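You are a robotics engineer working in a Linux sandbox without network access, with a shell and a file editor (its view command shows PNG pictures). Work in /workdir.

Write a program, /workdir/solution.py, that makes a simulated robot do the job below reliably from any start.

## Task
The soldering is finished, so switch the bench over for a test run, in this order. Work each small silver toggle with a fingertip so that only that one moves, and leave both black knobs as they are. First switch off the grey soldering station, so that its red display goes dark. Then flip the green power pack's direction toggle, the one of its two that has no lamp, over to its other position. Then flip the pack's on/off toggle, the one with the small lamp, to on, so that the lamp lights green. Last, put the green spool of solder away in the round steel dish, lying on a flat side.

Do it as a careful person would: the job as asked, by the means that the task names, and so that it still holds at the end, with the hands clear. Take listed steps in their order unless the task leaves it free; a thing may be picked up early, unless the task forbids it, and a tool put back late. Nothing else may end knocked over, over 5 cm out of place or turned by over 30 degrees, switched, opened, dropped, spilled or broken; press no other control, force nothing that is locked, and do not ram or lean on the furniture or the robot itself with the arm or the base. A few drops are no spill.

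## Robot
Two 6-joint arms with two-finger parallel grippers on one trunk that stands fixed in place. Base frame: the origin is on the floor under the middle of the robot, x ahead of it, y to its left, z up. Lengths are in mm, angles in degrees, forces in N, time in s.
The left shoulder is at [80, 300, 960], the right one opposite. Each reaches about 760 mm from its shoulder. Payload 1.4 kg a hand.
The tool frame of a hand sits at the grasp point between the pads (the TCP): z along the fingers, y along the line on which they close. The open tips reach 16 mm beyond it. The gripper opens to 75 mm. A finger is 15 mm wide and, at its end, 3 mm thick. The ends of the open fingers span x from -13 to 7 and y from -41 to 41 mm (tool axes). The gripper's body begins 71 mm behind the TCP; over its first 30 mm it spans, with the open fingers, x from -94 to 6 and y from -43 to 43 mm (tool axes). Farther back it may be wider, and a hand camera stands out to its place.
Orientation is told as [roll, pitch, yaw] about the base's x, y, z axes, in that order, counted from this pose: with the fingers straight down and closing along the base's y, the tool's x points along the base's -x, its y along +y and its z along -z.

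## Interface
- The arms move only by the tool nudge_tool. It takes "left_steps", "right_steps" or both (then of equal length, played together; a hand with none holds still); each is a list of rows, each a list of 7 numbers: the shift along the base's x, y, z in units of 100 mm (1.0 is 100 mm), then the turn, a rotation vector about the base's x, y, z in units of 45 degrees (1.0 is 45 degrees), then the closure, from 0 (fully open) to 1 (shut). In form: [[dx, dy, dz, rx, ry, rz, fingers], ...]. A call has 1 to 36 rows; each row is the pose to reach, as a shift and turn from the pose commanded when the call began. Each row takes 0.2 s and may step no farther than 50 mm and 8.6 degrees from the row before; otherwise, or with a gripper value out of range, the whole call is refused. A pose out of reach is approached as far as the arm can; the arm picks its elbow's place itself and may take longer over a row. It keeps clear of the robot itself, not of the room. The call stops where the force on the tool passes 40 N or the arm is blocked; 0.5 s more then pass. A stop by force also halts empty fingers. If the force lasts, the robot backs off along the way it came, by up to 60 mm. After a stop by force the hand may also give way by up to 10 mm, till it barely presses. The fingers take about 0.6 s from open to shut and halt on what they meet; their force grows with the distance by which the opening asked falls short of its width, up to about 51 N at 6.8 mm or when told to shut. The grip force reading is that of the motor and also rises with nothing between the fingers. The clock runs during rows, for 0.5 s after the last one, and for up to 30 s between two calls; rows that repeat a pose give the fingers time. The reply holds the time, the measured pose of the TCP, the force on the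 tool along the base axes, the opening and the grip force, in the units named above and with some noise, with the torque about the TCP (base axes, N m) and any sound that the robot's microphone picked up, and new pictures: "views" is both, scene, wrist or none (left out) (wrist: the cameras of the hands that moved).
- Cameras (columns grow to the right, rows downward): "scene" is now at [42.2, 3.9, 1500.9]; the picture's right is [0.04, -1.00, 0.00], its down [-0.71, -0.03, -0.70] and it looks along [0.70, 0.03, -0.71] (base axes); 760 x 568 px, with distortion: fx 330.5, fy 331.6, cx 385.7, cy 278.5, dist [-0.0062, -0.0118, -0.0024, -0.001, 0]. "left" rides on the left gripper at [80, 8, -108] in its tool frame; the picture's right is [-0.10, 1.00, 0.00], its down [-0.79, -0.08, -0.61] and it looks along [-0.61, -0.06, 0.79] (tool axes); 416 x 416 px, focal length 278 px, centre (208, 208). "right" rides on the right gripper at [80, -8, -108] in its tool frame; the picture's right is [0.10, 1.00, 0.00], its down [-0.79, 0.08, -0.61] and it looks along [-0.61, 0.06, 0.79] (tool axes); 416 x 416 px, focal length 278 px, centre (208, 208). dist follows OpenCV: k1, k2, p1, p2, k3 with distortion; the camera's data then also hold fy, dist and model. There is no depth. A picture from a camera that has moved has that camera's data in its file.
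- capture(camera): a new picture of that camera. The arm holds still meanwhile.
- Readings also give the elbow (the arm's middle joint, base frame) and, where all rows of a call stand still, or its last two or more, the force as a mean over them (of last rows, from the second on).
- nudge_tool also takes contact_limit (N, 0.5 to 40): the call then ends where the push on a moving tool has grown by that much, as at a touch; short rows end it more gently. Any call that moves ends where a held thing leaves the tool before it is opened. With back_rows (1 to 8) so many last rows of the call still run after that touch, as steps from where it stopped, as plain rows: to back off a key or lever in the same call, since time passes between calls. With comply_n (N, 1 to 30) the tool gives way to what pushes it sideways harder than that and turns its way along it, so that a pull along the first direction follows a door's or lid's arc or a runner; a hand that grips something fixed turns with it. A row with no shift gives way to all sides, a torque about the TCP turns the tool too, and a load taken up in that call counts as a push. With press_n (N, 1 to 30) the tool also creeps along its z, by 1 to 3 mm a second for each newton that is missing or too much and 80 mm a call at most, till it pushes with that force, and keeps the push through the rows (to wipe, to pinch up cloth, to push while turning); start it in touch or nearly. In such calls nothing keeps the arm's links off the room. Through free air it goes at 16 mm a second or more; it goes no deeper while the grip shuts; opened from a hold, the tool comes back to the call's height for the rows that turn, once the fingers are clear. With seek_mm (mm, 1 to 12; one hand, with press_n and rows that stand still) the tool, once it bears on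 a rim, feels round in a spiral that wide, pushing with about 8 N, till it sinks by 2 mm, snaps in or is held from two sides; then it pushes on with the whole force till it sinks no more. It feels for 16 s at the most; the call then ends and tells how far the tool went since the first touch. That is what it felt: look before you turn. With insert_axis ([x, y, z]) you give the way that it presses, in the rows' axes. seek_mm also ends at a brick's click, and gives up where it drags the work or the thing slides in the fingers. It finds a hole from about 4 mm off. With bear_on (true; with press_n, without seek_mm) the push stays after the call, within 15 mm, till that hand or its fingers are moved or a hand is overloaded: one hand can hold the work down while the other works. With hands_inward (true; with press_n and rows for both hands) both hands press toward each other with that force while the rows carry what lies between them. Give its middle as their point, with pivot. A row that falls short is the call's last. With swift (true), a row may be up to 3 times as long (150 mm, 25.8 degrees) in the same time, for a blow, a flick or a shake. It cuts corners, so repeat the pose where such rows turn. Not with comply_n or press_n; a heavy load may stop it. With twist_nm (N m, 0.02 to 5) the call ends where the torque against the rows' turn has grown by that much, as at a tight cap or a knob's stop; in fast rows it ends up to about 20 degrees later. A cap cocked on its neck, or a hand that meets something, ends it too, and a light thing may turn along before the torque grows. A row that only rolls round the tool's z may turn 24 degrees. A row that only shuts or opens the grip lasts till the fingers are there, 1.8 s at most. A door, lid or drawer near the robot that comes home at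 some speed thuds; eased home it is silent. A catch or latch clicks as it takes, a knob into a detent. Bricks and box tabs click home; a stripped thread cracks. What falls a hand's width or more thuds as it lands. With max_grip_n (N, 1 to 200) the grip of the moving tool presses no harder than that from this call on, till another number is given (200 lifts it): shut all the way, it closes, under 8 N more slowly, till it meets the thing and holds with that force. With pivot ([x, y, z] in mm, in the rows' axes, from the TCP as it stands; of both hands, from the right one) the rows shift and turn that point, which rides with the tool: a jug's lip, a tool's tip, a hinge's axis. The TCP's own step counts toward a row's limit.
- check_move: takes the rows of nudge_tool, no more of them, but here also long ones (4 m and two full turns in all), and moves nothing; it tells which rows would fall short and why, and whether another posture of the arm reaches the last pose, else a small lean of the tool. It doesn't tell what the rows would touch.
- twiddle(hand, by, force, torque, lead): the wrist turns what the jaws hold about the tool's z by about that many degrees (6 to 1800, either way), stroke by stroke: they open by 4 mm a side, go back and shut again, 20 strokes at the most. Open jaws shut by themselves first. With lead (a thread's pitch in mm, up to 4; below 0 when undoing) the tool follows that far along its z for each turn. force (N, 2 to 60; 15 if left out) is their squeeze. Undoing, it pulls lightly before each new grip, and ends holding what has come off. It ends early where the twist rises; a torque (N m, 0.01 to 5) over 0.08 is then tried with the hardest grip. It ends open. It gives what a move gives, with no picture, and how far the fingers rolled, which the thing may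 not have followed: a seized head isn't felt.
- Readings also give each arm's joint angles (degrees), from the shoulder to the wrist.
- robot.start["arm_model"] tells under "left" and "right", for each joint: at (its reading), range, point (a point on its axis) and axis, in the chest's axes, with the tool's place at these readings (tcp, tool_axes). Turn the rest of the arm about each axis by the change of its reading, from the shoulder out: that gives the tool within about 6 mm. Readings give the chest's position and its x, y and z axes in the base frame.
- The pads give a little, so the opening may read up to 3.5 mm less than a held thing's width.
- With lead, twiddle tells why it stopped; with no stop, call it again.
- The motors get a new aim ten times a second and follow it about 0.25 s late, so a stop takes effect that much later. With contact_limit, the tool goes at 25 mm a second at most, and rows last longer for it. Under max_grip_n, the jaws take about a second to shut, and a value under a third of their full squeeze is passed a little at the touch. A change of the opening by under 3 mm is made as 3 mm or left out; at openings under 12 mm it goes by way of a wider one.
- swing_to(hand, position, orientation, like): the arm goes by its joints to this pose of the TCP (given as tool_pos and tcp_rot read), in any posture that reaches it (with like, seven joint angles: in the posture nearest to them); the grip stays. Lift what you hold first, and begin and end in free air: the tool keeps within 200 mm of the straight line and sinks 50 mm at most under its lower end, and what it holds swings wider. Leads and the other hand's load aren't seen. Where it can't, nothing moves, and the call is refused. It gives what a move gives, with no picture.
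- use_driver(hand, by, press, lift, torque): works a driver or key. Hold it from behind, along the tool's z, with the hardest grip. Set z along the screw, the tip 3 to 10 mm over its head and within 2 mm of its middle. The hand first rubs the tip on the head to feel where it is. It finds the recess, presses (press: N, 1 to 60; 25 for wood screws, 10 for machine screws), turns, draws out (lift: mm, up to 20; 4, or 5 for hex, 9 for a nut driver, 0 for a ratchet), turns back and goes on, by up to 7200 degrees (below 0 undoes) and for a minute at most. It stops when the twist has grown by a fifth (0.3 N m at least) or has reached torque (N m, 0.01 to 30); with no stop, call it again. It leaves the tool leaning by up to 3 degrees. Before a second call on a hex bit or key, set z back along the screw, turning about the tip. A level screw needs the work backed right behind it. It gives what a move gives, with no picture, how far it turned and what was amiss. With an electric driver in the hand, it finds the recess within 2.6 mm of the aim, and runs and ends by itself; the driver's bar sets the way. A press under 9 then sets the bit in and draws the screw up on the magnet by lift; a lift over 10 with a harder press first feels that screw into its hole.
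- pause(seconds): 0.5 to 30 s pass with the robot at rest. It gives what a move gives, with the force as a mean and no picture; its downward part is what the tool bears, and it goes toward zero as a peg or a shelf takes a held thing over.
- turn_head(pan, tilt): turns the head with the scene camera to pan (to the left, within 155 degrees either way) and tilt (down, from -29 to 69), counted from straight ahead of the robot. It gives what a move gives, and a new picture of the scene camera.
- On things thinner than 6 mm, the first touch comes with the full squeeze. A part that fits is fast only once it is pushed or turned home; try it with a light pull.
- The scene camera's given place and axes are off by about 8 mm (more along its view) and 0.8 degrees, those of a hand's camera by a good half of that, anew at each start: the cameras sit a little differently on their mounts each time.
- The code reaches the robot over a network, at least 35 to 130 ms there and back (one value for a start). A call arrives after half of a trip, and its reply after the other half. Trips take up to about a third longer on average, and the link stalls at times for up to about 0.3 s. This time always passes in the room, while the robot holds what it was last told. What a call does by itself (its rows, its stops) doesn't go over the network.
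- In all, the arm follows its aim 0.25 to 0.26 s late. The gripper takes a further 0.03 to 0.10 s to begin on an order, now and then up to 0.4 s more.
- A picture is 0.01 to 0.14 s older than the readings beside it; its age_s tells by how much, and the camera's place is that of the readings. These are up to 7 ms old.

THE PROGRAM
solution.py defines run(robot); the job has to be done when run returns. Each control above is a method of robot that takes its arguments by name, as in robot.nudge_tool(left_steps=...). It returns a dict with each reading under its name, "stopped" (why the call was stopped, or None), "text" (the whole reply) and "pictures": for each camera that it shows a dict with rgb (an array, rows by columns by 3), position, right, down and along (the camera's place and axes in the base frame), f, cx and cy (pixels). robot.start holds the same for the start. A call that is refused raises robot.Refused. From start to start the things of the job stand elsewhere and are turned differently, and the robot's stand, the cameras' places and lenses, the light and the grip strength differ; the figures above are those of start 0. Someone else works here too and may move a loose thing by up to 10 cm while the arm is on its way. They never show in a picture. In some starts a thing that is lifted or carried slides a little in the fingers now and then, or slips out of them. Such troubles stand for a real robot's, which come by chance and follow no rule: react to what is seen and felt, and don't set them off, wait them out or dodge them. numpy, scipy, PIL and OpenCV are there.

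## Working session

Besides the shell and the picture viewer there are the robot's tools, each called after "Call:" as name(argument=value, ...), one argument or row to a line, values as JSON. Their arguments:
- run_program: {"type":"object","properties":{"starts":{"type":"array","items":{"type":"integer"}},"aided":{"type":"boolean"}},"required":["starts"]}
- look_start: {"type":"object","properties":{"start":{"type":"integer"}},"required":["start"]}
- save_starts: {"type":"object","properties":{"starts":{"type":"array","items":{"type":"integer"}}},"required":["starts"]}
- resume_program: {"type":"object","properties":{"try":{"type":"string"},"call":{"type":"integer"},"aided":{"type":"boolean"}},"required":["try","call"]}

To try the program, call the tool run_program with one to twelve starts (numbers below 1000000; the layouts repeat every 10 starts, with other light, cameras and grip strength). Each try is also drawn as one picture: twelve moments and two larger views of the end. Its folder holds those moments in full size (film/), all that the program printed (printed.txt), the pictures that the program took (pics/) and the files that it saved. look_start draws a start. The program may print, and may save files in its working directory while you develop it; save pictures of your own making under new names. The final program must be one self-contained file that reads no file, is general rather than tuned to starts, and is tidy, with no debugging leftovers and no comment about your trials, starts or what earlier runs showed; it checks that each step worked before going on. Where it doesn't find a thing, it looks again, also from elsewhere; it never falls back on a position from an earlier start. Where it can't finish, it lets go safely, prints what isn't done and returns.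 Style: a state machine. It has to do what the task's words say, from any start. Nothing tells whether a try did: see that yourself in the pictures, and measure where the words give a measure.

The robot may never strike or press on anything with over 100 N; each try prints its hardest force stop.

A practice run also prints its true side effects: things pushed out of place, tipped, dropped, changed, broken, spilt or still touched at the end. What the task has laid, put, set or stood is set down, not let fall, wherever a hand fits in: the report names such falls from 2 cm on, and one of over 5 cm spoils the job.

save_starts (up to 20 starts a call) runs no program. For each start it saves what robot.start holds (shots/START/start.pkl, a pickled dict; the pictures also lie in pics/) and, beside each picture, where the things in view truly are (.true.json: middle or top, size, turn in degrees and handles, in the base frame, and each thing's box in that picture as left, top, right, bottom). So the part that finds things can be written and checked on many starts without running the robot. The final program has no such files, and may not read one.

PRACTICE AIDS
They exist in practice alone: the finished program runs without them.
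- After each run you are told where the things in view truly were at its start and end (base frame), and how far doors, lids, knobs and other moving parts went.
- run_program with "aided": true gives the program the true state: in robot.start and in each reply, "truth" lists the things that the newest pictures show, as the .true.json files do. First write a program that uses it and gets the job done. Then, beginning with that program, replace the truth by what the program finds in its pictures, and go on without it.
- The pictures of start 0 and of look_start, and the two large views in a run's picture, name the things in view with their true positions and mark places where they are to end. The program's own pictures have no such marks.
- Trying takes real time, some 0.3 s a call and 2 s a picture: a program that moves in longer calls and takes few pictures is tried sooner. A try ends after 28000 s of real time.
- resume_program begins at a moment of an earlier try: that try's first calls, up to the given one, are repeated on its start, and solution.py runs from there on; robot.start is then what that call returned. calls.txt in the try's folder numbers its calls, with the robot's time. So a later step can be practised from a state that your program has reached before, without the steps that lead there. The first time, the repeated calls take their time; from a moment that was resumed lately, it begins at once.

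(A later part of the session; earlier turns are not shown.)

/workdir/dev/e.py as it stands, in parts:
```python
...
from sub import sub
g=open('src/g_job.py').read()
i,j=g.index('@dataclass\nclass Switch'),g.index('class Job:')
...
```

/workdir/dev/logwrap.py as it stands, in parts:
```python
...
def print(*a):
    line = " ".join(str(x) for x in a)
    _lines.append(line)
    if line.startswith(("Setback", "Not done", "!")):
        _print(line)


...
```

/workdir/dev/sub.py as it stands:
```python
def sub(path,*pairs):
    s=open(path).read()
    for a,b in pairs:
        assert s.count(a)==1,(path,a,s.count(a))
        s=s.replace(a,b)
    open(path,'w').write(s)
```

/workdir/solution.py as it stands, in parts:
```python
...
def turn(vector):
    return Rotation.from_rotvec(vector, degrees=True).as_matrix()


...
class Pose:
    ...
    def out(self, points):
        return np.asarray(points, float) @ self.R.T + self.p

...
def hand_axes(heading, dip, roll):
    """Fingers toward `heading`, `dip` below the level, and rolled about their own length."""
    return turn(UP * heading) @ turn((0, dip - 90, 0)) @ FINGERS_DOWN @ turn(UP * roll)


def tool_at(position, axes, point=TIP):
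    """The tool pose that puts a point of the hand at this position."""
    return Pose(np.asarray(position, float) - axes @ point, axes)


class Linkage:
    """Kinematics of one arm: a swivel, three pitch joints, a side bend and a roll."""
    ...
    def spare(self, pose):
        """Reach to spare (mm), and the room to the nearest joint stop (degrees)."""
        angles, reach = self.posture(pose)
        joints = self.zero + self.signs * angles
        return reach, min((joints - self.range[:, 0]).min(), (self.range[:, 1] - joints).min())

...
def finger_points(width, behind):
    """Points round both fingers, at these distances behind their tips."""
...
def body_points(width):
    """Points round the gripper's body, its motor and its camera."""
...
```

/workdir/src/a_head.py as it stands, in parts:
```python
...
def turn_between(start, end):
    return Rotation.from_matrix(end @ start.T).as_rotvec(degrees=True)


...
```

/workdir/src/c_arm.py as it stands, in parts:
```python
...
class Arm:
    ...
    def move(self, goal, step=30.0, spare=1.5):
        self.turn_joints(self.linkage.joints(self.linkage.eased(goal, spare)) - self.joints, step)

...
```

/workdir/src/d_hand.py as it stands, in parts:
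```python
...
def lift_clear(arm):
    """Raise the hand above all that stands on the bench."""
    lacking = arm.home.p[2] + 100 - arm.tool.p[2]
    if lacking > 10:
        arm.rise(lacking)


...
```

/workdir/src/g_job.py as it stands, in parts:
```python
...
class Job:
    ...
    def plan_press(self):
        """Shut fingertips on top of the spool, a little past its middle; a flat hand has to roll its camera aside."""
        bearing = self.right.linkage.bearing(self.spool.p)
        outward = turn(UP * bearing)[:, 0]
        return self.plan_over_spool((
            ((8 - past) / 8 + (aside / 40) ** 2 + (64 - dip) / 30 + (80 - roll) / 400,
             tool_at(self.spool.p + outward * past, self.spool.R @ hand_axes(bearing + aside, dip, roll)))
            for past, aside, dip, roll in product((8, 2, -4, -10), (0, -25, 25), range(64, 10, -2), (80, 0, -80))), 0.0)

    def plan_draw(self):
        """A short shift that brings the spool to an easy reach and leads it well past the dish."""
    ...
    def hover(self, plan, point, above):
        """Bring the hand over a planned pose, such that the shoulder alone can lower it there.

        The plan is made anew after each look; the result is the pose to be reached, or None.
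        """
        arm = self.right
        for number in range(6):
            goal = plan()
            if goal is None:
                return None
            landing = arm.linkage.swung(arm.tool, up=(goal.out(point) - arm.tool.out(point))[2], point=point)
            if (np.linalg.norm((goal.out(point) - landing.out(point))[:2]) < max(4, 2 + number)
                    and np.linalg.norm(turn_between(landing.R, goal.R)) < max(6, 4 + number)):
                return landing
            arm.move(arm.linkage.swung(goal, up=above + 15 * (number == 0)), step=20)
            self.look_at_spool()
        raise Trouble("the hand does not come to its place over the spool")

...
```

```bash
cd /workdir && cat src/f_spool.py; sed -n 1,60p src/a_head.py; cat build.sh; ls dev
```

```text
# ---------------------------------------------------------------- the spool and the dish

SPOOL_RADIUS, SPOOL_HEIGHT = 26.0, 26.0
DISH_RADIUS, DISH_HEIGHT, DISH_FLOOR = 74.0, 42.0, 14.0
RING = 64
FLANGE = np.vstack([ring(SPOOL_RADIUS, z, RING) for z in (0, -2)])
SPOOL_HULL = np.vstack([ring(SPOOL_RADIUS + 1.5, z) for z in (0, -SPOOL_HEIGHT)])
TAIL = np.linspace((28, 0, -4.5), (41, 21, 8), 16)      # the stiff end of the wire that sticks out
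DISH_RIM = ring(DISH_RADIUS, 0, RING)


def greenness(view):
    red, green, blue = cv2.split(blur(view.rgb, 0.7) + 25)
    return np.log(green / np.maximum(red, 0.9 * blue))


def steeliness(view):
    red, green, blue = cv2.split(blur(view.rgb, 0.7) + 10)
    return np.clip(np.log(2 * blue / (red + green)), -0.45, 0.1)


def fit_outline(view, signal, model, guess, loose):
    """Fit a round thing's outline to where `signal` drops: the share of it found, and its pose.

    `loose` tells how far (mm, degrees) each part of the pose may well be from the guess.
    """
    x = np.zeros(6)
    for share in (0.35, 0.2, 0.1, 0.05):
        outline = view.pixels(guess.nudged(x).out(model))
        rim = outline[:RING]
        normals = (np.roll(rim, 1, 0) - np.roll(rim, -1, 0))[:, ::-1] * (1, -1)
        normals *= np.sign(np.sum(normals * (rim - rim.mean(0)))) / (np.linalg.norm(normals, axis=1)[:, None] + 1e-6)
        ends = outline[(outline @ normals.T).argmax(0)]
        span = np.clip(share * np.ptp(rim, axis=0).max() / 2, 3, 40)
        steps = np.arange(-span - 2, span + 2, 0.5)
        profile, seen = view.read(signal, ends[:, None] + steps[:, None] * normals[:, None])
        drops = (profile[:, :-6] - profile[:, 6:]) * (seen[:, :-6] & seen[:, 6:])
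        found = seen[:, len(steps) // 2] & (drops.max(1) > 0.07)
        if found.sum() < RING / 3:
            return 0.0, guess
        extent = (ends * normals).sum(1) + steps[3:-3][(drops * (1 - 0.4 * (steps[3:-3] / span) ** 2)).argmax(1)]

        def misses(x):
            return ((view.pixels(guess.nudged(x).out(model)) @ normals.T).max(0) - extent)[found]

        x = least_squares(lambda x: np.r_[softened(misses(x) / (span / 4)), (1 + 20 * share) * x / loose], x).x
    return np.sum(np.abs(misses(x)) < span / 2) / RING, guess.nudged(x)


def green_patches(view, signal):
    """The middle pixel and the length of each solid green patch, the stoutest first."""
    mask = cv2.medianBlur(np.uint8((signal > 0.11) & ~view.hidden), 3)
    depth, patches = cv2.distanceTransform(mask, cv2.DIST_L2, 5), []
    while depth.max() > 2.5 and len(patches) < 12:
        stoutest = np.unravel_index(depth.argmax(), depth.shape)
        margin = 0.5 * depth[stoutest]
        _, parts = cv2.connectedComponents(np.uint8(depth > margin))
        core = parts == parts[stoutest]
        middle, size, _ = cv2.minAreaRect(np.float32(np.argwhere(core)[:, ::-1]))
        patches.append((np.array(middle), max(size) + 2.5 * margin))
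        depth[cv2.distanceTransform(np.uint8(~core), cv2.DIST_L2, 5) < 2 * margin] = 0
    return patches


def green_spots(view, bench):
    """Places on the bench with a green patch of about the spool's size, the likeliest first."""
    spots = []
    for middle, width in green_patches(view, greenness(view)):
        place = view.on_level(middle, bench + SPOOL_HEIGHT)
        size = width * view.pose.into(place)[2] / view.focal[0] / (2 * SPOOL_RADIUS)
        if 0.6 < size < 1.6:
            spots.append((abs(np.log(size)), place))
    return [place for _, place in sorted(spots, key=lambda spot: spot[0])]


def green_share(view, signal, face):
    """How much of the visible flange is green, and how much of the other where that should peep out."""
    near, far = face.out(FLANGE[:RING] * 0.6), face.out(ring(SPOOL_RADIUS - 1.5, 4.5 - SPOOL_HEIGHT, RING))
    peeping = np.argsort(np.linalg.norm(view.pixels(far) - view.pixels(face.p), axis=1))[-RING // 3:]
    return [np.mean(view.sample(signal, points[None])[0] > 0.06) for points in (near, far[peeping])]


def track_spool(view, guess):
    """The pose of the spool's upper face where it is close to a known one or has slid down from it; or None.

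    Between the fingers its green is faint, and glare can wash out the far edge. So the
    tilt is mostly kept, and the lower flange counts too.
    """
    view = copy(view)
    view.hidden = np.zeros_like(view.hidden)        # this close, the spool is in front of the fingers
    signal, best = greenness(view), (0.8, None)
    for slid in (0, 6, 12, 18):
        score, face = fit_outline(view, 2 * signal, FLANGE, guess.shifted(-UP * slid), np.array([30, 30, 30, 2, 2, 2]))
        best = max(best, (score + green_share(view, signal, face)[1] / 2, face), key=lambda fit: fit[0])
    return best[1]


def find_spool(view, near, within, higher):
    """The pose of the spool's visible face, lying flat or standing on its rims; or None.

    It is looked for `within` so far beside a place, and up to `higher` over or under it.
    """
    signal, best = greenness(view), (0.0, None)
    for middle, width in green_patches(view, signal):
        ray = view.ray(middle)
        facing = np.degrees(np.arctan2(-ray[1], -ray[0]))
        upright = [turn(UP * (facing + yaw)) @ turn((0, 90, 0)) for yaw in range(-75, 76, 30)]
        for axes, scale in product([np.eye(3), *upright], (1.0, 1.2, 0.83)):
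            place = view.pose.p + ray * view.focal[0] * 2 * SPOOL_RADIUS / width * scale
            if np.linalg.norm((place - near)[:2]) > within or abs(place[2] - near[2]) > higher + 50 or best[0] > 1.2:
                continue
            score, face = fit_outline(view, signal, FLANGE, Pose(place, axes), np.array([150, 150, 150, 5, 5, 40]))
            front, back = green_share(view, signal, face)
            if score > 0.6 and front > 0.7 and (is_flat(face) or back > 0.5) and abs(face.p[2] - near[2]) < higher:
                best = max(best, (score + back / 2, face), key=lambda fit: fit[0])
    return best[1]


def is_flat(face):
    return face.R[2, 2] > np.cos(np.radians(13))


def find_tail(view, face):
    """The bearing in which the wire's end sticks out from a flat spool, seen as a thin line; or None."""
    view, image = view.hiding(face.out(SPOOL_HULL)), blur(view.rgb, 0.5)
    lines = view.pixels(face.out([TAIL @ turn(UP * yaw).T for yaw in range(360)]))
    across = (lines[:, -1:] - lines[:, :1])[..., ::-1] * (1, -1)
    across *= 3.5 / np.linalg.norm(across, axis=-1, keepdims=True)
    (left, middle, right), seen = zip(*(view.read(image, lines + side * across) for side in (-1, 0, 1)))
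    contrast = np.maximum(np.sum((middle - left) * (middle - right), -1), 0) * np.all(seen, 0)
    scores = np.mean(contrast ** 0.25, 1)
    x, y, _ = face.R @ turn(UP * scores.argmax()) @ TAIL[-4]
    return np.degrees(np.arctan2(y, x)) if scores.max() > max(3.0, 2.5 * np.median(scores)) else None


def dish_spots(view, signal, near, within):
    """The likeliest places, level with `near`, for the middle of a disc of plain steel amid yellow wood."""
    cell = 3
    rim = int((DISH_RADIUS + 12) / cell)
    radius = cell * np.hypot(*np.mgrid[-rim:rim + 1, -rim:rim + 1])
    bands = [np.float32((radius >= DISH_RADIUS + low) & (radius < DISH_RADIUS + high))
             for low, high in ((1, 11), (-11, -1), (-DISH_RADIUS, -11))]
    steps = rim + int(within / cell)
    y, x = np.mgrid[-steps:steps + 1, -steps:steps + 1] * cell
    grid = near + np.dstack([x, y, 0 * x])
    found, seen = view.sample(signal, grid)
    shares = [cv2.matchTemplate(np.float32(seen), band / band.sum(), cv2.TM_CCORR) for band in bands]
    wood, wall, floor = (cv2.matchTemplate(found * seen, band / band.sum(), cv2.TM_CCORR) / (share + 0.02)
                         for band, share in zip(bands, shares))
    scores = ((wall + floor) / 2 - wood) * np.minimum(2 * np.minimum(*shares[:2]), 1)
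    for _ in range(3):
        _, score, _, (i, j) = cv2.minMaxLoc(scores)
        if score > 0.06:
            yield grid[j + rim, i + rim]
        cv2.circle(scores, (i, j), rim, 0, -1)


def find_dish(view, near, within, least=0.33):
    """The pose of the dish's rim where at least this share of it shows, or None. `near` tells how the bench lies."""
    signal, loose = steeliness(view), np.array([150, 150, 100, 1, 1, 1])
    fits = [fit_outline(view, signal, DISH_RIM, Pose(guess, near.R), loose)
            for up in (0, -12, 12) for guess in dish_spots(view, signal, near.p + UP * up, within)]
    return max([(least, None), *fits], key=lambda fit: fit[0])[1]


def gap_to_dish(points, dish):
    """The least distance to the dish's slanting wall."""
    x, y, z = dish.into(points).T
    to_wall = np.abs(np.hypot(x, y) - DISH_RADIUS + 3 - np.clip(z, -25, 0) * 0.4) - 3
    return np.hypot(np.maximum(to_wall, 0), np.maximum(z, 0)).min()


def choose_pose(linkage, options, width, gap):
    """Of these (penalty, tool pose) options, the one in easy reach that best keeps clear; or None."""
    open_and_shut = {width, min(width, 2 * SPOOL_RADIUS)}
    cloud = np.vstack([body_points(width), *(finger_points(apart, np.arange(10, 71, 10)) for apart in open_and_shut)])
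    best = (10.0, None)
    for penalty, tool in options:
        reach, room = linkage.spare(tool)
        cost = penalty + risk(reach, 11) + risk(room, 5)
        if cost < best[0]:
            best = min(best, (cost + risk(gap(tool.out(cloud)), 10), tool), key=lambda option: option[0])
    return best[1]
"""Switch a model railway bench over from soldering to a test run.

Lengths are in mm and angles in degrees. A panel's frame has its origin in the
middle of its top plate, x along its lettering, y toward ON and z up.
"""
from copy import copy
from dataclasses import dataclass
from itertools import product

import cv2
import numpy as np
from scipy.optimize import least_squares, minimize
from scipy.spatial.transform import Rotation

UP = np.array([0.0, 0.0, 1.0])


class Trouble(Exception):
    """A step could not be done; the text says why."""


# ---------------------------------------------------------------- geometry

def turn(vector):
    return Rotation.from_rotvec(vector, degrees=True).as_matrix()


def turn_between(start, end):
    return Rotation.from_matrix(end @ start.T).as_rotvec(degrees=True)


def ring(radius, z=0.0, count=36):
    a = np.linspace(0, 2 * np.pi, count, endpoint=False)
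    return np.column_stack([radius * np.cos(a), radius * np.sin(a), np.full(count, z)])


@dataclass
class Pose:
    """A frame: its origin and its axes (as columns)."""
    p: np.ndarray
    R: np.ndarray

    def out(self, points):
        return np.asarray(points, float) @ self.R.T + self.p

    def into(self, points):
        return (np.asarray(points, float) - self.p) @ self.R

    def __matmul__(self, inner):
        left, _, right = np.linalg.svd(self.R @ inner.R)
        return Pose(self.out(inner.p), left @ right)

    def inverse(self):
        return Pose(-self.p @ self.R, self.R.T)

    def shifted(self, by):
        return Pose(self.p + by, self.R)

    def nudged(self, by):
        """Shifted by the first three numbers and turned by the last three."""
cd /workdir; cat src/[a-g]_*.py dev/logwrap.py > solution.py
if [ "$1" = spool ]; then cat >> solution.py <<'F'
def _skip(self):
    for s in self.switches: s.done = True
    return self.survey_spool
Job.inspect_panel = _skip
F
fi
python3 -c "import solution"
ba0.pkl
base.py
dbg.sh
debug_032.py
e.py
ends.py
ends045.png
exp1.py
exp2.py
exp3.py
exp4.py
exp5.py
final_032.py
final_034.py
final_045.py
final_046.py
final_049.py
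hand_views.py
held.pkl
joints.py
kin.py
letgo.py
logwrap.py
m1.png
mkresume.sh
o1.txt
o2.txt
o3.txt
offcentre.py
pics.py
plotid.py
rect0.py
resume.py
resume2.py
rims.py
show.py
stops.py
strip.py
sub.py
summ.py
t_body.py
t_cal.py
t_carry.py
t_col.py
t_crop.py
t_dense.py
t_dish.py
t_dish2.py
t_find.py
t_first.py
t_fit.py
t_force.py
t_glare.py
t_green.py
t_hand.py
t_held.py
t_held2.py
t_held3.py
t_held4.py
t_held5.py
t_held6.py
t_indish.py
t_insp.py
t_kin.py
t_lamp.py
t_lean.py
t_look.py
t_lost.py
t_lost2.py
t_marks.py
t_nom.py
t_over.py
t_plan.py
t_plan2.py
t_plan3.py
t_press.py
t_reach.py
t_scene.py
t_scene2.py
t_sd.py
t_sd2.py
t_sd3.py
t_shadow.py
t_shadow2.py
t_shadow3.py
t_shadow4.py
t_stop.py
t_strokes.py
t_tail.py
t_tail2.py
t_tail3.py
t_track.py
t_track2.py
t_track3.py
v.png
v1.png
v2.png
v3.png
v5.png
views.py
z0.png
```

```bash
cd /workdir && cat dev/t_press.py | head -40; cat dev/logwrap.py; cat dev/resume.py dev/mkresume.sh; cat > dev/t_far.py <<'E'
import sys, pickle, glob, numpy as np
sys.path.insert(0,'/workdir')
import solution as S
st=pickle.load(open(sorted(glob.glob('/workdir/shots/*/start.pkl'))[0],'rb'))
L=S.Linkage(st,'right')
print(L.links, L.offset, L.points, L.cross, L.range)
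for dip in (0,5,10,15,20,25,30,40,52):
    row=[]
    for roll in (0,80,-80,90,180):
        best=None
        for r in np.arange(500,900,1.0):
            b=-8.4
            p=np.r_[L.points[0,:2],879]+S.turn(S.UP*b)@(r,0,0)
            t=S.tool_at(p,S.hand_axes(b,dip,roll))
            reach,room=L.spare(t)
            if reach>3 and room>1.5: best=(r,t)
        if best is None: row.append(None); continue
        r,t=best
        cloud=np.vstack([S.body_points(0),S.finger_points(0,np.arange(10,71,10))])
        row.append((r,round(t.out(cloud)[:,2].min()-853)))
    print(dip,row)
print(np.hypot(828-L.points[0,0],-410-L.points[0,1]))
E
python3 dev/t_far.py
```

```text
import sys,pickle,time; sys.path.insert(0,'.')
exec(''.join(open(f).read() for f in sorted(__import__('glob').glob('src/[a-g]_*.py'))))
np.set_printoptions(precision=0,suppress=True,linewidth=200)
class R: start=pickle.load(open('shots/218287/start.pkl','rb')); Refused=Exception
job=Job(R); lk=job.right.linkage
job.placed={PACK.name:(PACK,level((640,160,902))),STATION.name:(STATION,level((835,180,920)))}
def tell(p):
    if p is None: return '   NONE    '
    dip=np.degrees(np.arcsin(-p.R[2,2])); head=np.degrees(np.arctan2(p.R[1,2],p.R[0,2]))
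    roll=turn_between(np.eye(3),hand_axes(head,dip,0).T@p.R)[2]
    return '%3.0f/%2.0f/%3.0f '%(head-lk.bearing(job.spool.p),dip,roll)
t0=time.process_time(); n=0
for d in ((518,-57),(554,-100),(553,-203)):
    job.dish=level((*d,892.)); b=lk.bearing(job.dish.p)
    for dist in (92,102,115):
        row=[]
        for a in (0,-15,-30,-45,-60,-75,-90,-110,-130,-160):
            job.spool=level(job.dish.p+turn(UP*(b+a))@(dist,0,-16)); n+=1
            row.append('   grasp   ' if job.plan_grasp(False) else tell(job.plan_press()))
        print(d,dist,'|'.join(row))
print((time.process_time()-t0)/n)
job.dish=level((553,-203,892.))
for sp in ((740,-391),(810,-460),(720,-285),(700,-200),(700,-350)):
    job.spool=level((*sp,876.)); print(sp,tell(job.plan_press()),job.plan_draw())


import pickle as _pickle
np.set_printoptions(precision=1, suppress=True, linewidth=200)
LOG = []
_print, _lines, _run = print, [], run


class _Logged:
    def __init__(self, robot):
        self._robot, self.start, self.Refused = robot, robot.start, robot.Refused
        LOG.append(("start", {}, robot.start))

    def __getattr__(self, name):
        def call(**kw):
            reply = getattr(self._robot, name)(**kw)
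            LOG.append((name, kw, reply))
            if reply.get("stopped"):
                print("! stopped", reply["stopped"][:90])
            return reply
        return call


def now():
    return [x[2] for x in LOG if 'time_s' in x[2]][-1]['time_s']


def note(*a):
    LOG.append(("note", {}, {"note": a}))


def print(*a):
    line = " ".join(str(x) for x in a)
    _lines.append(line)
    if line.startswith(("Setback", "Not done", "!")):
        _print(line)


def _npic():
    return sum(len(r.get("pictures", {})) for n, _, r in LOG[1:]) - 1


def _show(p):
    return None if p is None else (p.p, turn_between(np.eye(3), p.R))


def _after(owner, name, tell):
    get, put = (owner.get, owner.__setitem__) if isinstance(owner, dict) else (lambda n: getattr(owner, n), lambda n, v: setattr(owner, n, v))
    inner = get(name)

    def outer(*a, **k):
        result = inner(*a, **k)
        try:
            tell(result, *a, **k)
        except Exception as e:
            print("  (log error)", name, repr(e))
        return result
    outer.__name__ = name
    put(name, outer)


def _state(name):
    inner = getattr(Job, name)

    def outer(self):
        global JOB
        JOB = self
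        print("STATE", name, now())
        return inner(self)
    outer.__name__ = name
    setattr(Job, name, outer)


for _n in ("survey_panels inspect_panel hover_over_toggle lower_finger flip_toggle survey_spool approach_spool hover_over_spool "
           "draw_spool tip_spool_over grip_spool carry_spool set_down inspect_dish recover give_up withdraw").split():
    if hasattr(Job, _n):
        _state(_n)
_G = globals()
_after(_G, "spot_panel", lambda r, v, p, *a: print("  scene", p.name, _show(r)))
_after(_G, "find_panel", lambda r, v, p, g, *t: (r and note("pose", p.name, r.p, r.R), print("  pic", _npic(), "pose", _show(r), r and track_panel(v, p, r, 2)[0] if _G.get("DEEP") else "")))
_after(_G, "calibrate", lambda r, arm: (note("mount", arm.side, arm.mount.p, arm.mount.R), print("  mount", arm.mount.p)))
_after(_G, "plan_stroke", lambda r, lk, *a: print("  plan", r.width, r.posture, np.array(lk.spare(r.tool)), "progress", r.progress(JOB.left.tool)))
_after(Stroke, "will_catch", lambda r, s, t: print("  low", s.progress(t), r))
_after(_G, "lean_of", lambda r, *a: print("  lean", r))
_after(_G, "green_spots", lambda r, *a: print("  spots", r))
_after(_G, "find_spool", lambda r, *a: print("  pic", _npic(), "spool", _show(r)))
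_after(_G, "find_tail", lambda r, *a: print("  tail", r))
_after(_G, "track_spool", lambda r, *a: print("  pic", _npic(), "track", r and JOB.right.tool.into(r.p) - GRIP, JOB.right.width))
_after(_G, "find_dish", lambda r, *a, **k: print("  pic", _npic(), "dish", _show(r)))
_after(_G, "choose_pose", lambda r, lk, *a: print("  choose", r and (r.p, np.array([np.degrees(np.arcsin(-r.R[2, 2])), *lk.spare(r), np.degrees(np.arctan2(r.R[1, 2], r.R[0, 2]))])), "at", JOB.right.tool.p))
_after(Arm, "push", lambda r, arm, **k: print("  push", k, arm.tool.out(TIP) if arm.side == "right" else JOB.stroke.progress(arm.tool), r[arm.side + "_wrist_force"], "click" * ("click" in r["text"])))
_after(Arm, "grip", lambda r, arm, w, **k: print("  grip", w, arm.width))


def run(robot):
    try:
        _run(_Logged(robot))
    finally:
        open("debug.txt", "w").write("\n".join(_lines) + "\n")
        _pickle.dump(LOG, open("log.pkl", "wb"))

def _skip(self):
    for s in self.switches: s.done = True
    return self.survey_spool
Job.inspect_panel = _skip
_run2 = run
def run(robot):
    robot.start = _pickle.load(open("/workdir/runs/%s/log.pkl" % FROM, "rb"))[0][2]
    _run2(robot)
_init = Job.__init__
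def _init2(self, robot):
    _init(self, robot)
    self.left.wait(); self.right.wait()
Job.__init__ = _init2
cd /workdir; sh build.sh && (echo 'FROM = "x"'; sed 's#_pickle.load(open("/workdir/runs/%s/log.pkl" % FROM, "rb"))\[0\]\[2\]#_pickle.load(open("/workdir/shots/'$1'/start.pkl", "rb"))#' dev/resume.py) >> solution.py
[263.94751372 252.24341419  74.00637072] 20.000249998437518 [[  60.2 -300.   919.1]
 [  80.2 -300.1  960. ]
 [ 199.  -300.7 1195.7]
 [ 441.1 -302.  1124.9]
 [ 481.2 -302.2 1051.2]
 [ 442.  -302.  1015.6]] [-4.40099787e+01 -6.81442391e-02 -1.66263000e+02] [[-148.  173.]
 [ -88.  118.]
 [   2.  175.]
 [ -88.   88.]
 [   2.  178.]
 [-118.  118.]]
0 [(np.float64(788.0), -78), (np.float64(782.0), -18), (np.float64(782.0), -18), (np.float64(780.0), -19), None]
5 [(np.float64(784.0), -66), (np.float64(783.0), -11), (np.float64(783.0), -11), (np.float64(783.0), -11), None]
10 [(np.float64(776.0), -53), (np.float64(781.0), -3), (np.float64(781.0), -3), (np.float64(782.0), -3), None]
15 [(np.float64(766.0), -40), (np.float64(776.0), 6), (np.float64(776.0), 6), (np.float64(778.0), 5), None]
20 [(np.float64(754.0), -26), (np.float64(768.0), 14), (np.float64(768.0), 14), (np.float64(771.0), 13), None]
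25 [(np.float64(739.0), -12), (np.float64(758.0), 23), (np.float64(758.0), 23), (np.float64(762.0), 22), None]
30 [(np.float64(722.0), 3), (np.float64(745.0), 27), (np.float64(745.0), 27), (np.float64(750.0), 27), None]
40 [(np.float64(682.0), 30), (np.float64(713.0), 29), (np.float64(713.0), 29), (np.float64(720.0), 29), None]
52 [(np.float64(628.0), 34), (np.float64(666.0), 31), (np.float64(665.0), 31), (np.float64(674.0), 31), None]
775.6396328192623
```

```bash
cd /workdir && cat > dev/t_far.py <<'E'
import sys, pickle, glob, numpy as np
sys.path.insert(0,'/workdir')
import solution as S
from itertools import product
st=pickle.load(open(sorted(glob.glob('/workdir/shots/*/start.pkl'))[0],'rb'))
L=S.Linkage(st,'right')
cloud=np.vstack([S.body_points(0),S.finger_points(0,np.arange(10,71,10))])
out=[]
for dip,roll,aside in product(range(12,30,2),(80,90,100,110,-80,-90,-100,-110),range(-25,26,5)):
    lo,hi=650,850
    for _ in range(9):
        r=(lo+hi)/2
        b=-8.4
        t=S.tool_at(np.r_[L.points[0,:2],879]+S.turn(S.UP*b)@(r,0,0),S.hand_axes(b+aside,dip,roll))
        if L.spare(t)[0]>7: lo=r
        else: hi=r
    out.append((round(lo,1),dip,roll,aside,round(t.out(cloud)[:,2].min()-853),round(L.spare(t)[1])))
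for c in (8,12,16,20):
    print(c,sorted([o for o in out if o[4]>=c and o[5]>4],reverse=True)[:4])
E
python3 dev/t_far.py; grep -n "turn_head" runs/050_start351012/calls.txt | head -5; sed -n 85,112p runs/050_start351012/calls.txt; cat dev/resume2.py; cat dev/sub.py
```

```text
8 [(779.7, 18, 90, -15, 10, 23), (779.7, 18, -90, 15, 10, 23), (778.9, 18, 90, -20, 10, 21), (778.9, 18, -90, 20, 10, 21)]
12 [(776.6, 20, 90, -15, 13, 23), (776.6, 20, -90, 15, 13, 23), (775.8, 20, 90, -20, 13, 20), (775.8, 20, -90, 20, 13, 20)]
16 [(773.0, 22, 90, -15, 17, 22), (773.0, 22, -90, 15, 17, 22), (772.7, 22, 90, -20, 17, 20), (772.3, 22, 90, -10, 17, 25)]
20 [(769.5, 24, 90, -15, 20, 22), (769.5, 24, -90, 15, 20, 22), (768.8, 24, 90, -20, 20, 19), (768.8, 24, -90, 20, 20, 19)]
1:1 1.1 s turn_head
84:84 224.4 s turn_head
108:108 265.5 s turn_head
117:117 286.9 s turn_head
126:126 307.7 s turn_head
85 228.1 s nudge_tool
86 229.2 s pause
87 229.2 s capture
88 231.4 s nudge_tool
89 232.5 s pause
90 232.6 s capture
91 234.8 s nudge_tool
92 235.9 s pause
93 235.9 s capture
94 238.4 s nudge_tool
95 239.4 s pause
96 239.5 s capture
97 242.7 s nudge_tool
98 243.8 s pause
99 243.9 s capture
100 248.4 s nudge_tool
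101 249.5 s pause
102 249.6 s capture
103 250.8 s pause
104 252.8 s nudge_tool
105 256.0 s nudge_tool
106 260.9 s nudge_tool
107 264.1 s nudge_tool
108 265.5 s turn_head
109 271.0 s nudge_tool
110 272.1 s pause
111 272.1 s capture
112 273.4 s pause

_run2 = run
def run(robot):
    robot.start = _pickle.load(open("/workdir/runs/%s/log.pkl" % FROM, "rb"))[0][2]
    _run2(robot)
_init = Job.__init__
def _init2(self, robot):
    _init(self, robot)
    self.left.wait(); self.right.wait()
Job.__init__ = _init2
def sub(path,*pairs):
    s=open(path).read()
    for a,b in pairs:
        assert s.count(a)==1,(path,a,s.count(a))
        s=s.replace(a,b)
    open(path,'w').write(s)
```

Call:
save_starts(
  starts=[351012],
)

```text
shots/351012: start.pkl, pics/000_scene.true.json, pics/000_right.true.json, pics/000_left.true.json
```

```bash
cd /workdir && sed -i 's/(80,90,100,110,-80,-90,-100,-110)/(80,-80)/' dev/t_far.py && python3 dev/t_far.py && python3 - <<'E'
import sys; sys.path.insert(0,'dev')
from sub import sub
sub('src/g_job.py',
('''            for past, aside, dip, roll in product((8, 2, -4, -10), (0, -25, 25), range(64, 10, -2), (80, 0, -80))), 0.0)
''','''            for past, aside, dip, roll in product(
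                (8, 2, -4, -10, -14), (0, -15, 15, -25, 25), range(64, 10, -2), (80, 90, 0, -80, -90))), 0.0)
'''),
("(80 - roll) / 400","abs(80 - roll) / 400"))
E
sh build.sh
```

```text
8 [(776.6, 18, 80, -15, 11, 31), (776.6, 18, -80, 15, 11, 31), (775.8, 18, 80, -10, 11, 30), (775.8, 18, 80, -20, 11, 31)]
12 [(773.4, 20, 80, -15, 14, 30), (773.4, 20, -80, 15, 14, 30), (772.7, 20, 80, -20, 14, 30), (772.7, 20, -80, 20, 14, 30)]
16 [(769.5, 22, 80, -15, 18, 30), (769.5, 22, -80, 15, 18, 30), (768.8, 22, 80, -20, 18, 30), (768.8, 22, -80, 20, 18, 30)]
20 [(765.2, 24, 80, -15, 21, 31), (765.2, 24, -80, 15, 21, 31), (764.8, 24, 80, -20, 21, 29), (764.5, 24, 80, -10, 21, 31)]
```

Call:
run_program(
  starts=[351012],
)

```text
start 351012: the program ran to its end; ended at 349 s after 163 calls; force stops 0; side effects: none; picture: runs/052_start351012/film.png
truly, at the start (base frame, mm): power pack switch middle [580.0, 42.0, 914.0], turned to -0.0 degrees (shut 0.0, open 40.0); spool of solder middle [740.0, -391.0, 866.0], turned 128.0 degrees; parts dish top [553.0, -203.0, 864.0], turned -169.0 degrees; power pack cord middle [538.0, 298.0, 863.0]; steel parts dish middle [553.0, -203.0, 871.0], turned -169.0 degrees; power pack plug middle [520.0, 448.0, 960.0], turned 0.0 degrees; soldering station plug middle [630.0, 448.0, 960.0], turned 0.0 degrees; soldering station cord middle [690.0, 303.0, 862.0]; red feeder wire middle [546.0, 3.0, 854.0]; steel gluing weight middle [700.0, -150.0, 860.0], turned 0.0 degrees; black feeder wire middle [568.0, -4.0, 854.0]; power pack middle [640.0, 60.0, 876.0], turned 0.0 degrees; throttle knob middle [670.0, 58.0, 911.0], turned to 0.0 degrees (shut 0.0, open 270.0); brown box van middle [700.0, -69.0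, 869.0], turned 0.0 degrees; medium track section middle [780.0, -215.0, 851.0], turned 0.0 degrees
truly, at the end (base frame, mm): soldering station switch middle [797.0, 53.0, 932.0], turned to -0.0 degrees (shut 0.0, open 40.0); direction switch middle [611.0, 50.0, 914.0], turned to 40.0 degrees (shut 0.0, open 40.0); power pack switch middle [580.0, 50.0, 914.0], turned to 40.0 degrees (shut 0.0, open 40.0); spool of solder middle [551.0, -190.0, 880.0], turned 100.0 degrees; parts dish top [553.0, -203.0, 864.0], turned -169.0 degrees; power pack cord middle [538.0, 298.0, 863.0]; steel parts dish middle [553.0, -203.0, 871.0], turned -169.0 degrees; soldering station cord middle [690.0, 303.0, 862.0]; power pack middle [640.0, 60.0, 876.0], turned 0.0 degrees; red feeder wire middle [546.0, 3.0, 854.0]; steel gluing weight middle [700.0, -150.0, 860.0], turned 0.0 degrees; black feeder wire middle [568.0, -3.0, 854.0]; throttle knob middle [670.0, 58.0, 911.0], turned to 0.0 degrees (shut 0.0, open 270.0); brown box van middle [700.0, -69.0, 869.0], turned 0.0 degrees; medium track section middle [780.0, -215.0, 851.0], turned 0.0 degrees
truly, parts that move: power pack switch turns from 0 (shut) to 40 (open) degrees: -0 at the start, -0 to 40 on the way, 40 at the end; throttle knob turns from 0 (shut) to 270 (open) degrees: 0 at the start, 0 to 0 on the way, 0 at the end; direction switch turns from 0 (shut) to 40 (open) degrees: -0 at the start, -0 to 40 on the way, 40 at the end; temperature knob turns from 0 (shut) to 270 (open) degrees: 0 at the start, 0 to 0 on the way, 0 at the end; soldering station switch turns from 0 (shut) to 40 (open) degrees: 40 at the start, -0 to 40 on the way, -0 at the end; brown box van rear wheelset turns from 0 (shut)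 to 360 (open) degrees: 0 at the start, 0 to 0 on the way, 0 at the end
```

```bash
cd /workdir && sed -n '/STATE survey_spool/,$p' runs/052_start351012/debug.txt | cut -c1-190 | head -60; ls runs/052_start351012/pics | tail -22 | tr '\n' ' '
```

```text
STATE survey_spool 216.6
STATE withdraw 216.6
  pic 22 dish (array([ 545.5, -208.2,  899.9]), array([-0.3, -0.1,  0. ]))
  spots [array([ 730.7, -401.8,  883.9]), array([554.9,  75.8, 883.9]), array([2031.9, -172.7,  883.9])]
STATE approach_spool 236.9
  mount [  78.1  -10.4 -104.5]
  pic 27 spool (array([ 747.7, -396.7,  862.4]), array([ 2.8,  1.6, -0.6]))
  tail 95.85697450649782
STATE hover_over_spool 256.3
  choose None at [ 651.3 -389.   976. ]
STATE draw_spool 256.3
  choose (array([ 742.2, -402.3,  872. ]), array([38. , 30.3, 29. , -6.7])) at [ 651.3 -389.   976. ]
  pic 28 spool (array([ 753.3, -402.8,  866.5]), array([ 2.9,  0.8, -0.8]))
  tail 91.71699241296116
  choose (array([ 747.6, -408.3,  875.9]), array([37.2, 26.3, 28.5, -7.2])) at [ 745.9 -402.5  912.3]
  pic 29 spool (array([ 753.3, -403.6,  867.5]), array([3.3, 0.8, 2.3]))
  tail 92.8443525976541
  choose (array([ 747.5, -409.8,  876.3]), array([35.1, 28.1, 30.4, -4. ])) at [ 749.1 -409.6  901. ]
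  push {'up': -45} [ 769.3 -405.5  869. ] [-1.3, 1.2, 4.5] 
  push {'up': 35} [ 644.2 -386.4  870.3] [4.1, 0.0, -0.3] 
STATE approach_spool 280.5
  pic 30 spool (array([ 642.4, -378.4,  864.6]), array([2.4, 1.5, 0.3]))
  tail 82.70420617218797
  pic 30 dish None
STATE hover_over_spool 286.4
  choose (array([ 639. , -380.4,  861.5]), array([51.9, 13.7, 37.9, 36.2])) at [ 568.9 -378.   961.3]
  pic 31 spool (array([ 643.7, -377.2,  869.1]), array([ 2.9,  2.9, -0.7]))
  tail 82.42316345603888
  pic 31 dish None
  choose (array([ 640. , -378.8,  866.2]), array([53.1, 13.5, 38.1, 32. ])) at [ 646.  -380.6  922. ]
  pic 32 spool (array([ 644.8, -376. ,  869.2]), array([ 3.1,  3.1, -1.2]))
  tail 84.90693878738934
  pic 32 dish None
  choose (array([ 641.1, -377.6,  866.2]), array([53.1, 12.5, 37.1, 31.9])) at [ 646.  -380.9  911.6]
STATE grip_spool 294.4
  pic 33 track [-4.1 -1.7  0.3] 75.0
  grip 0 49.9
  pic 34 track [-2.1  0.2 -1.8] 49.9
STATE carry_spool 310.7
  pic 35 track [-1.6  0.2 -2.5] 49.9
  choose (array([ 541.5, -208.6,  877.4]), array([ 54.2, 125.6,  68.7,  14.5])) at [ 643.7 -381.   920.9]
  pic 36 track [-1.1  0.1 -3. ] 49.9
  choose (array([ 542.2, -208.4,  877.3]), array([ 53.9, 126.2,  69.2,  14.5])) at [ 612.2 -326.7  925.7]
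  pic 37 track [-2.5  0.1 -1.3] 49.9
  pic 37 dish (array([ 554. , -201.1,  885.3]), array([ 3. ,  2.9, -1.2]))
  choose (array([ 548.6, -201.8,  877.8]), array([ 54. , 118.7,  68.1,  15.1])) at [ 548.1 -208.2  921.7]
  pic 38 track [-2.5  0.6 -1.5] 49.9
  pic 38 dish (array([ 554.4, -201.5,  885.2]), array([ 2.9,  2.8, -1.2]))
  choose (array([ 549.3, -202.5,  877.6]), array([ 54.1, 118. ,  68. ,  14.9])) at [ 552.7 -201.   919.6]
STATE set_down 325.8
  push {'up': -6} [ 553.3 -199.7  867.6] [-3.8, -1.6, 1.0] 
  push {'up': -10} [ 551.9 -199.5  860. ] [1.1, -0.1, 0.2] 
  push {'up': -10} [ 554.3 -199.4  858.7] [-5.3, -1.2, 3.2] 
  push {'up': 12} [ 554.4 -199.4  859.5] [0.2, -1.1, -0.8] 
  grip 66.0 65.7
STATE inspect_dish 337.3
  grip 75.0 74.7
  pic 39 spool (array([ 554.5, -197.9,  880.5]), array([ 2.4,  2.7, -8.9]))
  tail 69.22059800590708
  pic 39 dish (array([ 554.4, -201.6,  885.4]), array([ 2.6,  3.1, -8.9]))
140_right.json 140_right.png 149_right.json 149_right.png 152_right.json 152_right.png 155_right.json 155_right.png 161_right.json 161_right.png 164_right.json 164_right.png 168_right.json 168_right.png 172_right.json 172_right.png 176_right.json 176_right.png 179_right.json 179_right.png 190_right.json 190_right.png 
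```

View /workdir/runs/052_start351012/film.png

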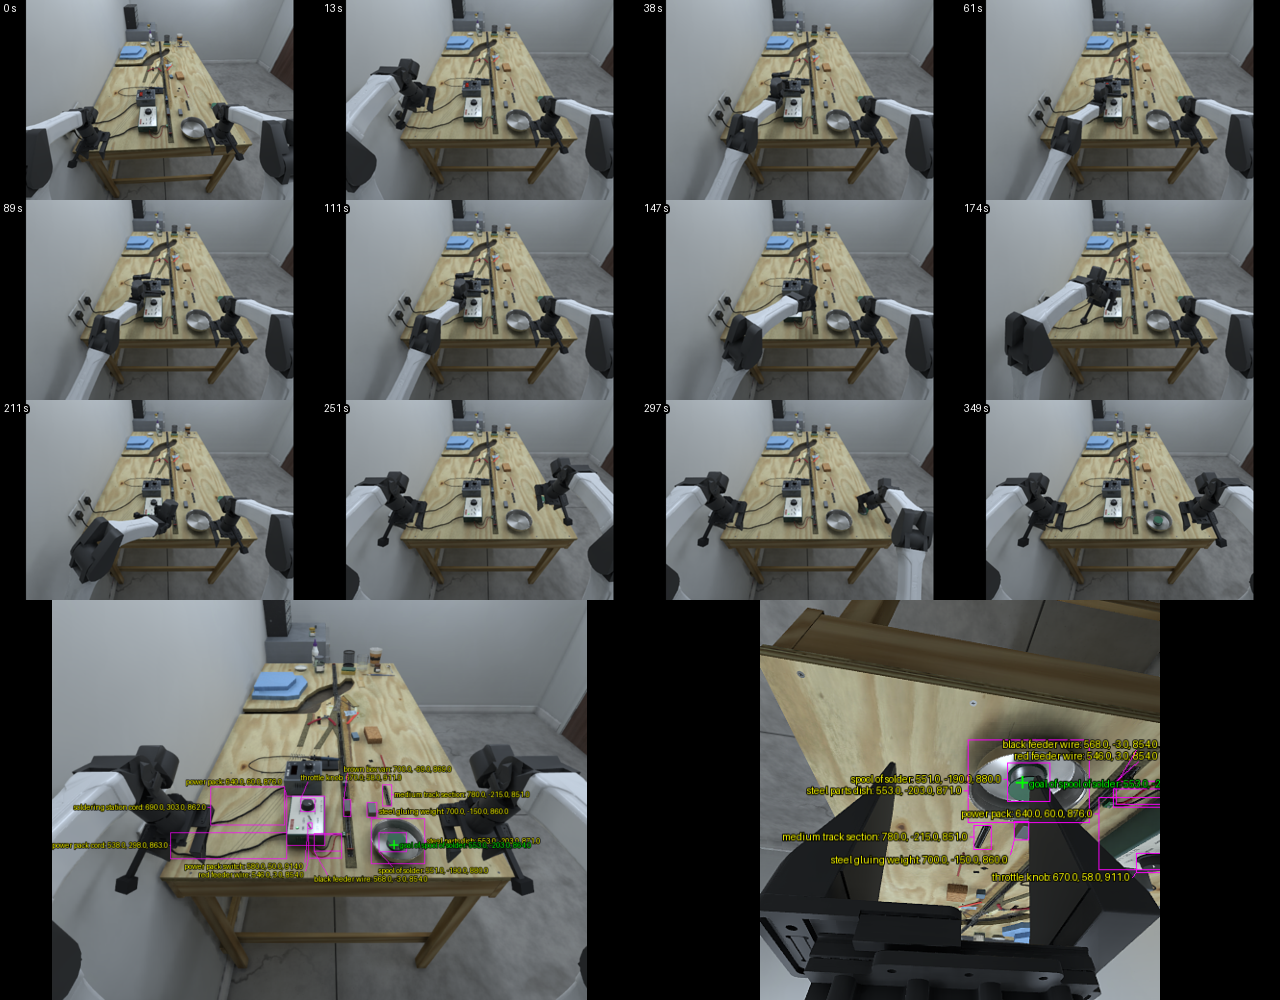

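```bash
cd /workdir && sh dev/mkresume.sh 351012 && tail -18 solution.py
```

```text
    finally:
        open("debug.txt", "w").write("\n".join(_lines) + "\n")
        _pickle.dump(LOG, open("log.pkl", "wb"))
FROM = "x"

def _skip(self):
    for s in self.switches: s.done = True
    return self.survey_spool
Job.inspect_panel = _skip
_run2 = run
def run(robot):
    robot.start = _pickle.load(open("/workdir/shots/351012/start.pkl", "rb"))
    _run2(robot)
_init = Job.__init__
def _init2(self, robot):
    _init(self, robot)
    self.left.wait(); self.right.wait()
Job.__init__ = _init2
```

Call:
resume_program(
  try="050_start351012",
  call=107,
)

```text
start 351012: the program ran to its end; ended at 672 s after 178 calls; force stops 0; side effects: none; picture: runs/053_start351012/film.png
truly, at the start (base frame, mm): power pack switch middle [580.0, 42.0, 914.0], turned to -0.0 degrees (shut 0.0, open 40.0); spool of solder middle [740.0, -391.0, 866.0], turned 128.0 degrees; parts dish top [553.0, -203.0, 864.0], turned -169.0 degrees; power pack cord middle [538.0, 298.0, 863.0]; steel parts dish middle [553.0, -203.0, 871.0], turned -169.0 degrees; power pack plug middle [520.0, 448.0, 960.0], turned 0.0 degrees; soldering station plug middle [630.0, 448.0, 960.0], turned 0.0 degrees; soldering station cord middle [690.0, 303.0, 862.0]; red feeder wire middle [546.0, 3.0, 854.0]; steel gluing weight middle [700.0, -150.0, 860.0], turned 0.0 degrees; black feeder wire middle [568.0, -4.0, 854.0]; power pack middle [640.0, 60.0, 876.0], turned 0.0 degrees; throttle knob middle [670.0, 58.0, 911.0], turned to 0.0 degrees (shut 0.0, open 270.0); brown box van middle [700.0, -69.0, 869.0], turned 0.0 degrees; medium track section middle [780.0, -215.0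, 851.0], turned 0.0 degrees
truly, at the end (base frame, mm): direction switch middle [611.0, 50.0, 914.0], turned to 40.0 degrees (shut 0.0, open 40.0); spool of solder middle [827.0, -412.0, 866.0], turned 129.0 degrees; parts dish top [553.0, -203.0, 864.0], turned -169.0 degrees; power pack cord middle [538.0, 298.0, 863.0]; steel parts dish middle [553.0, -203.0, 871.0], turned -169.0 degrees; soldering station cord middle [690.0, 303.0, 862.0]; power pack middle [640.0, 61.0, 876.0], turned 0.0 degrees; red feeder wire middle [546.0, 3.0, 854.0]; steel gluing weight middle [700.0, -150.0, 860.0], turned 0.0 degrees; throttle knob middle [670.0, 58.0, 911.0], turned to 0.0 degrees (shut 0.0, open 270.0); black feeder wire middle [569.0, -3.0, 854.0]; brown box van middle [700.0, -69.0, 869.0], turned 0.0 degrees; medium track section middle [780.0, -215.0, 851.0], turned 0.0 degrees
truly, parts that move: power pack switch turns from 0 (shut) to 40 (open) degrees: -0 at the start, -0 to 40 on the way, 40 at the end; throttle knob turns from 0 (shut) to 270 (open) degrees: 0 at the start, 0 to 0 on the way, 0 at the end; temperature knob turns from 0 (shut) to 270 (open) degrees: 0 at the start, 0 to 0 on the way, 0 at the end; direction switch turns from 0 (shut) to 40 (open) degrees: 40 at the start, 40 to 40 on the way, 40 at the end; soldering station switch turns from 0 (shut) to 40 (open) degrees: -0 at the start, -0 to -0 on the way, -0 at the end
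Setback in draw_spool: the spool is out of reach
Setback in draw_spool: the spool is out of reach
Setback in draw_spool: the spool is out of reach
Setback in draw_spool: the spool is out of reach
Setback in draw_spool: the spool is out of reach
! stopped stopped in row 21 (right hand): the arm was blocked (hand on something outside); the comma
Setback in draw_spool: stopped in row 21 (right hand): the arm was blocked (hand on something outside); the commanded pose is now the measured one
Setback in draw_spool: the spool is out of reach
Setback in draw_spool: the spool is out of reach
Setback in draw_spool: the spool is out of reach
Setback in draw_spool: the spool is out of reach
Setback in draw_spool: the spool is out of reach
Not done: put the spool in the dish
```

```bash
cd /workdir && sed -n '/STATE survey_spool/,$p' runs/053_start351012/debug.txt | grep -v -E "STATE (withdraw|recover|survey|hover|approach)|tail|spots|dish" | cut -c1-170 | head -70
```

```text
  mount [  78.5  -10.4 -105.2]
  pic 6 spool (array([ 839.3, -414.4,  861.8]), array([ 3.3,  1.5, -0.6]))
  choose None at [ 733.8 -406.2  975.6]
STATE draw_spool 299.6
  choose (array([ 809.3, -412. ,  867.2]), array([ 20.7,  10. ,  20.3, -23.1])) at [ 733.8 -406.2  975.6]
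  pic 7 spool (array([ 845.6, -423.7,  866. ]), array([ 2.5,  0.2, -0.7]))
  choose (array([ 815.3, -420.7,  870.5]), array([ 17.2,   7. ,  21.2, -24. ])) at [ 813.1 -414.1  907.1]
  pic 8 spool (array([ 847. , -427.1,  866.7]), array([ 1.3,  0.2, -0.1]))
  choose None at [ 816.8 -421.   892. ]
Setback in draw_spool: the spool is out of reach
  pic 10 spool (array([ 840.7, -414.4,  862. ]), array([ 3. ,  1. , -1.3]))
  choose None at [ 740.1 -378.4  970.6]
STATE draw_spool 333.9
  choose (array([ 810.5, -411.8,  867.3]), array([ 20.1,   9.5,  20.1, -23.8])) at [ 740.1 -378.4  970.6]
  pic 11 spool (array([ 845.5, -425.9,  865.6]), array([2.2, 0.4, 0.6]))
  choose (array([ 815.2, -423.2,  870.2]), array([ 17.2,   6.5,  22.1, -22.9])) at [ 813.8 -411.2  907.5]
  pic 12 spool (array([ 846.7, -426.3,  867.4]), array([ 1.5,  0.7, -4.6]))
  choose None at [ 817.6 -423.   893.1]
Setback in draw_spool: the spool is out of reach
  pic 14 spool (array([ 839.1, -410.7,  862.6]), array([3.4, 1.8, 1.4]))
  choose None at [ 734.2 -436.5  969.9]
STATE draw_spool 367.6
  choose (array([ 809., -409.,  868.]), array([ 20.9,  10.2,  21.1, -20.8])) at [ 734.2 -436.5  969.9]
  pic 15 spool (array([ 845.7, -421.8,  865.9]), array([2.5, 0.1, 1.4]))
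  choose (array([ 815.4, -419.5,  870.4]), array([ 17.1,   7. ,  22.1, -21.7])) at [ 811.9 -409.7  907.1]
  pic 16 spool (array([ 846.4, -426.4,  866.6]), array([ 1.3,  0.6, -1.7]))
  choose None at [ 818.2 -417.3  897.1]
Setback in draw_spool: the spool is out of reach
  pic 18 spool (array([ 840.1, -411.9,  862.3]), array([ 3.3,  1.5, -2.5]))
  choose None at [ 733.1 -408.8  971.6]
STATE draw_spool 402.5
  choose (array([ 810. , -409. ,  867.8]), array([ 20.7,   9.6,  19.3, -24.8])) at [ 733.1 -408.8  971.6]
  pic 19 spool (array([ 845.4, -422.7,  865.6]), array([2.5, 0.2, 0.4]))
  choose (array([ 815.1, -420.1,  870.1]), array([ 17.2,   7.2,  21.7, -22.9])) at [ 812.1 -408.8  911.6]
  pic 20 spool (array([ 847.6, -427.2,  866.5]), array([1.3, 0.3, 1.7]))
  choose None at [ 818.8 -419.   890.3]
Setback in draw_spool: the spool is out of reach
  pic 22 spool (array([ 841.3, -414.2,  861.5]), array([ 3. ,  0.8, -1.4]))
  choose None at [ 737.1 -378.3  967.4]
STATE draw_spool 437.4
  choose (array([ 811.2, -411.5,  866.7]), array([ 19.9,   9.2,  20.1, -23.9])) at [ 737.1 -378.3  967.4]
  pic 23 spool (array([ 845.9, -424.7,  865.8]), array([ 1.9,  0.3, -1.6]))
  choose (array([ 815.6, -421.4,  870.3]), array([ 17. ,   6.5,  21.4, -25.1])) at [ 814.9 -411.   905.3]
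  pic 24 spool (array([ 847.1, -426.4,  866.6]), array([1.7, 0.3, 0.2]))
  choose None at [ 818.9 -420.9  897.9]
Setback in draw_spool: the spool is out of reach
  pic 26 spool (array([ 840.6, -410. ,  862.1]), array([ 3.5,  1.8, -2.3]))
  choose None at [ 733.3 -440.8  970. ]
STATE draw_spool 471.0
  choose (array([ 810.5, -407.3,  867.5]), array([ 21. ,   8.9,  19.3, -24.5])) at [ 733.3 -440.8  970. ]
  pic 27 spool (array([ 846. , -422.6,  865.8]), array([2.5, 0.1, 1.8]))
  choose (array([ 816.2, -416.8,  870.4]), array([15.8,  7. , 25.5,  8.6])) at [ 814.5 -407.4  906.8]
! stopped stopped in row 21 (right hand): the arm was blocked (hand on something outside); the comma
Setback in draw_spool: stopped in row 21 (right hand): the arm was blocked (hand on something outside); the commanded pose is now the measured one
  pic 29 spool (array([ 839.8, -413. ,  862.2]), array([ 3.2,  1.4, -0.3]))
  choose None at [ 731.7 -409.6  970.3]
STATE draw_spool 506.6
  choose (array([ 809.8, -410.7,  867.5]), array([ 20.6,   9.8,  20.5, -22.7])) at [ 731.7 -409.6  970.3]
  pic 30 spool (array([ 845.6, -422.6,  865.9]), array([2.6, 0.5, 2.2]))
  choose (array([ 815.8, -416.9,  870.6]), array([16.2,  6.9, 25.4,  9.1])) at [ 813.1 -410.9  907.5]
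  pic 31 spool (array([ 847.8, -424.2,  858.6]), array([2.8, 1.3, 3.9]))
  choose None at [ 815.  -430.7  890.9]
Setback in draw_spool: the spool is out of reach
  pic 33 spool (array([ 841.9, -416.6,  861.5]), array([ 2.9,  0.9, -0.9]))
  choose None at [ 742.5 -377.9  967.8]
STATE draw_spool 551.1
  choose (array([ 811.8, -414. ,  866.7]), array([ 20. ,   8.1,  20.4, -23.6])) at [ 742.5 -377.9  967.8]
  pic 34 spool (array([ 846. , -426.7,  866.2]), array([ 2. ,  0.4, -0.6]))
  choose None at [ 816.6 -412.4  906.2]
Setback in draw_spool: the spool is out of reach
```

```bash
cd /workdir && python3 - <<'E'
import sys; sys.path.insert(0,'dev')
from sub import sub
sub('src/g_job.py',
("(8, 2, -4, -10, -14), (0","(8, 2, -4, -10, -14, -18), (0"),
('''                return landing
            arm.move(''','''                return landing
            if number and np.linalg.norm(turn_between(landing.R, goal.R)) > 60:
                lift_clear(arm)
            arm.move('''))
E
sh dev/mkresume.sh 351012
```

```text
(no output)
```

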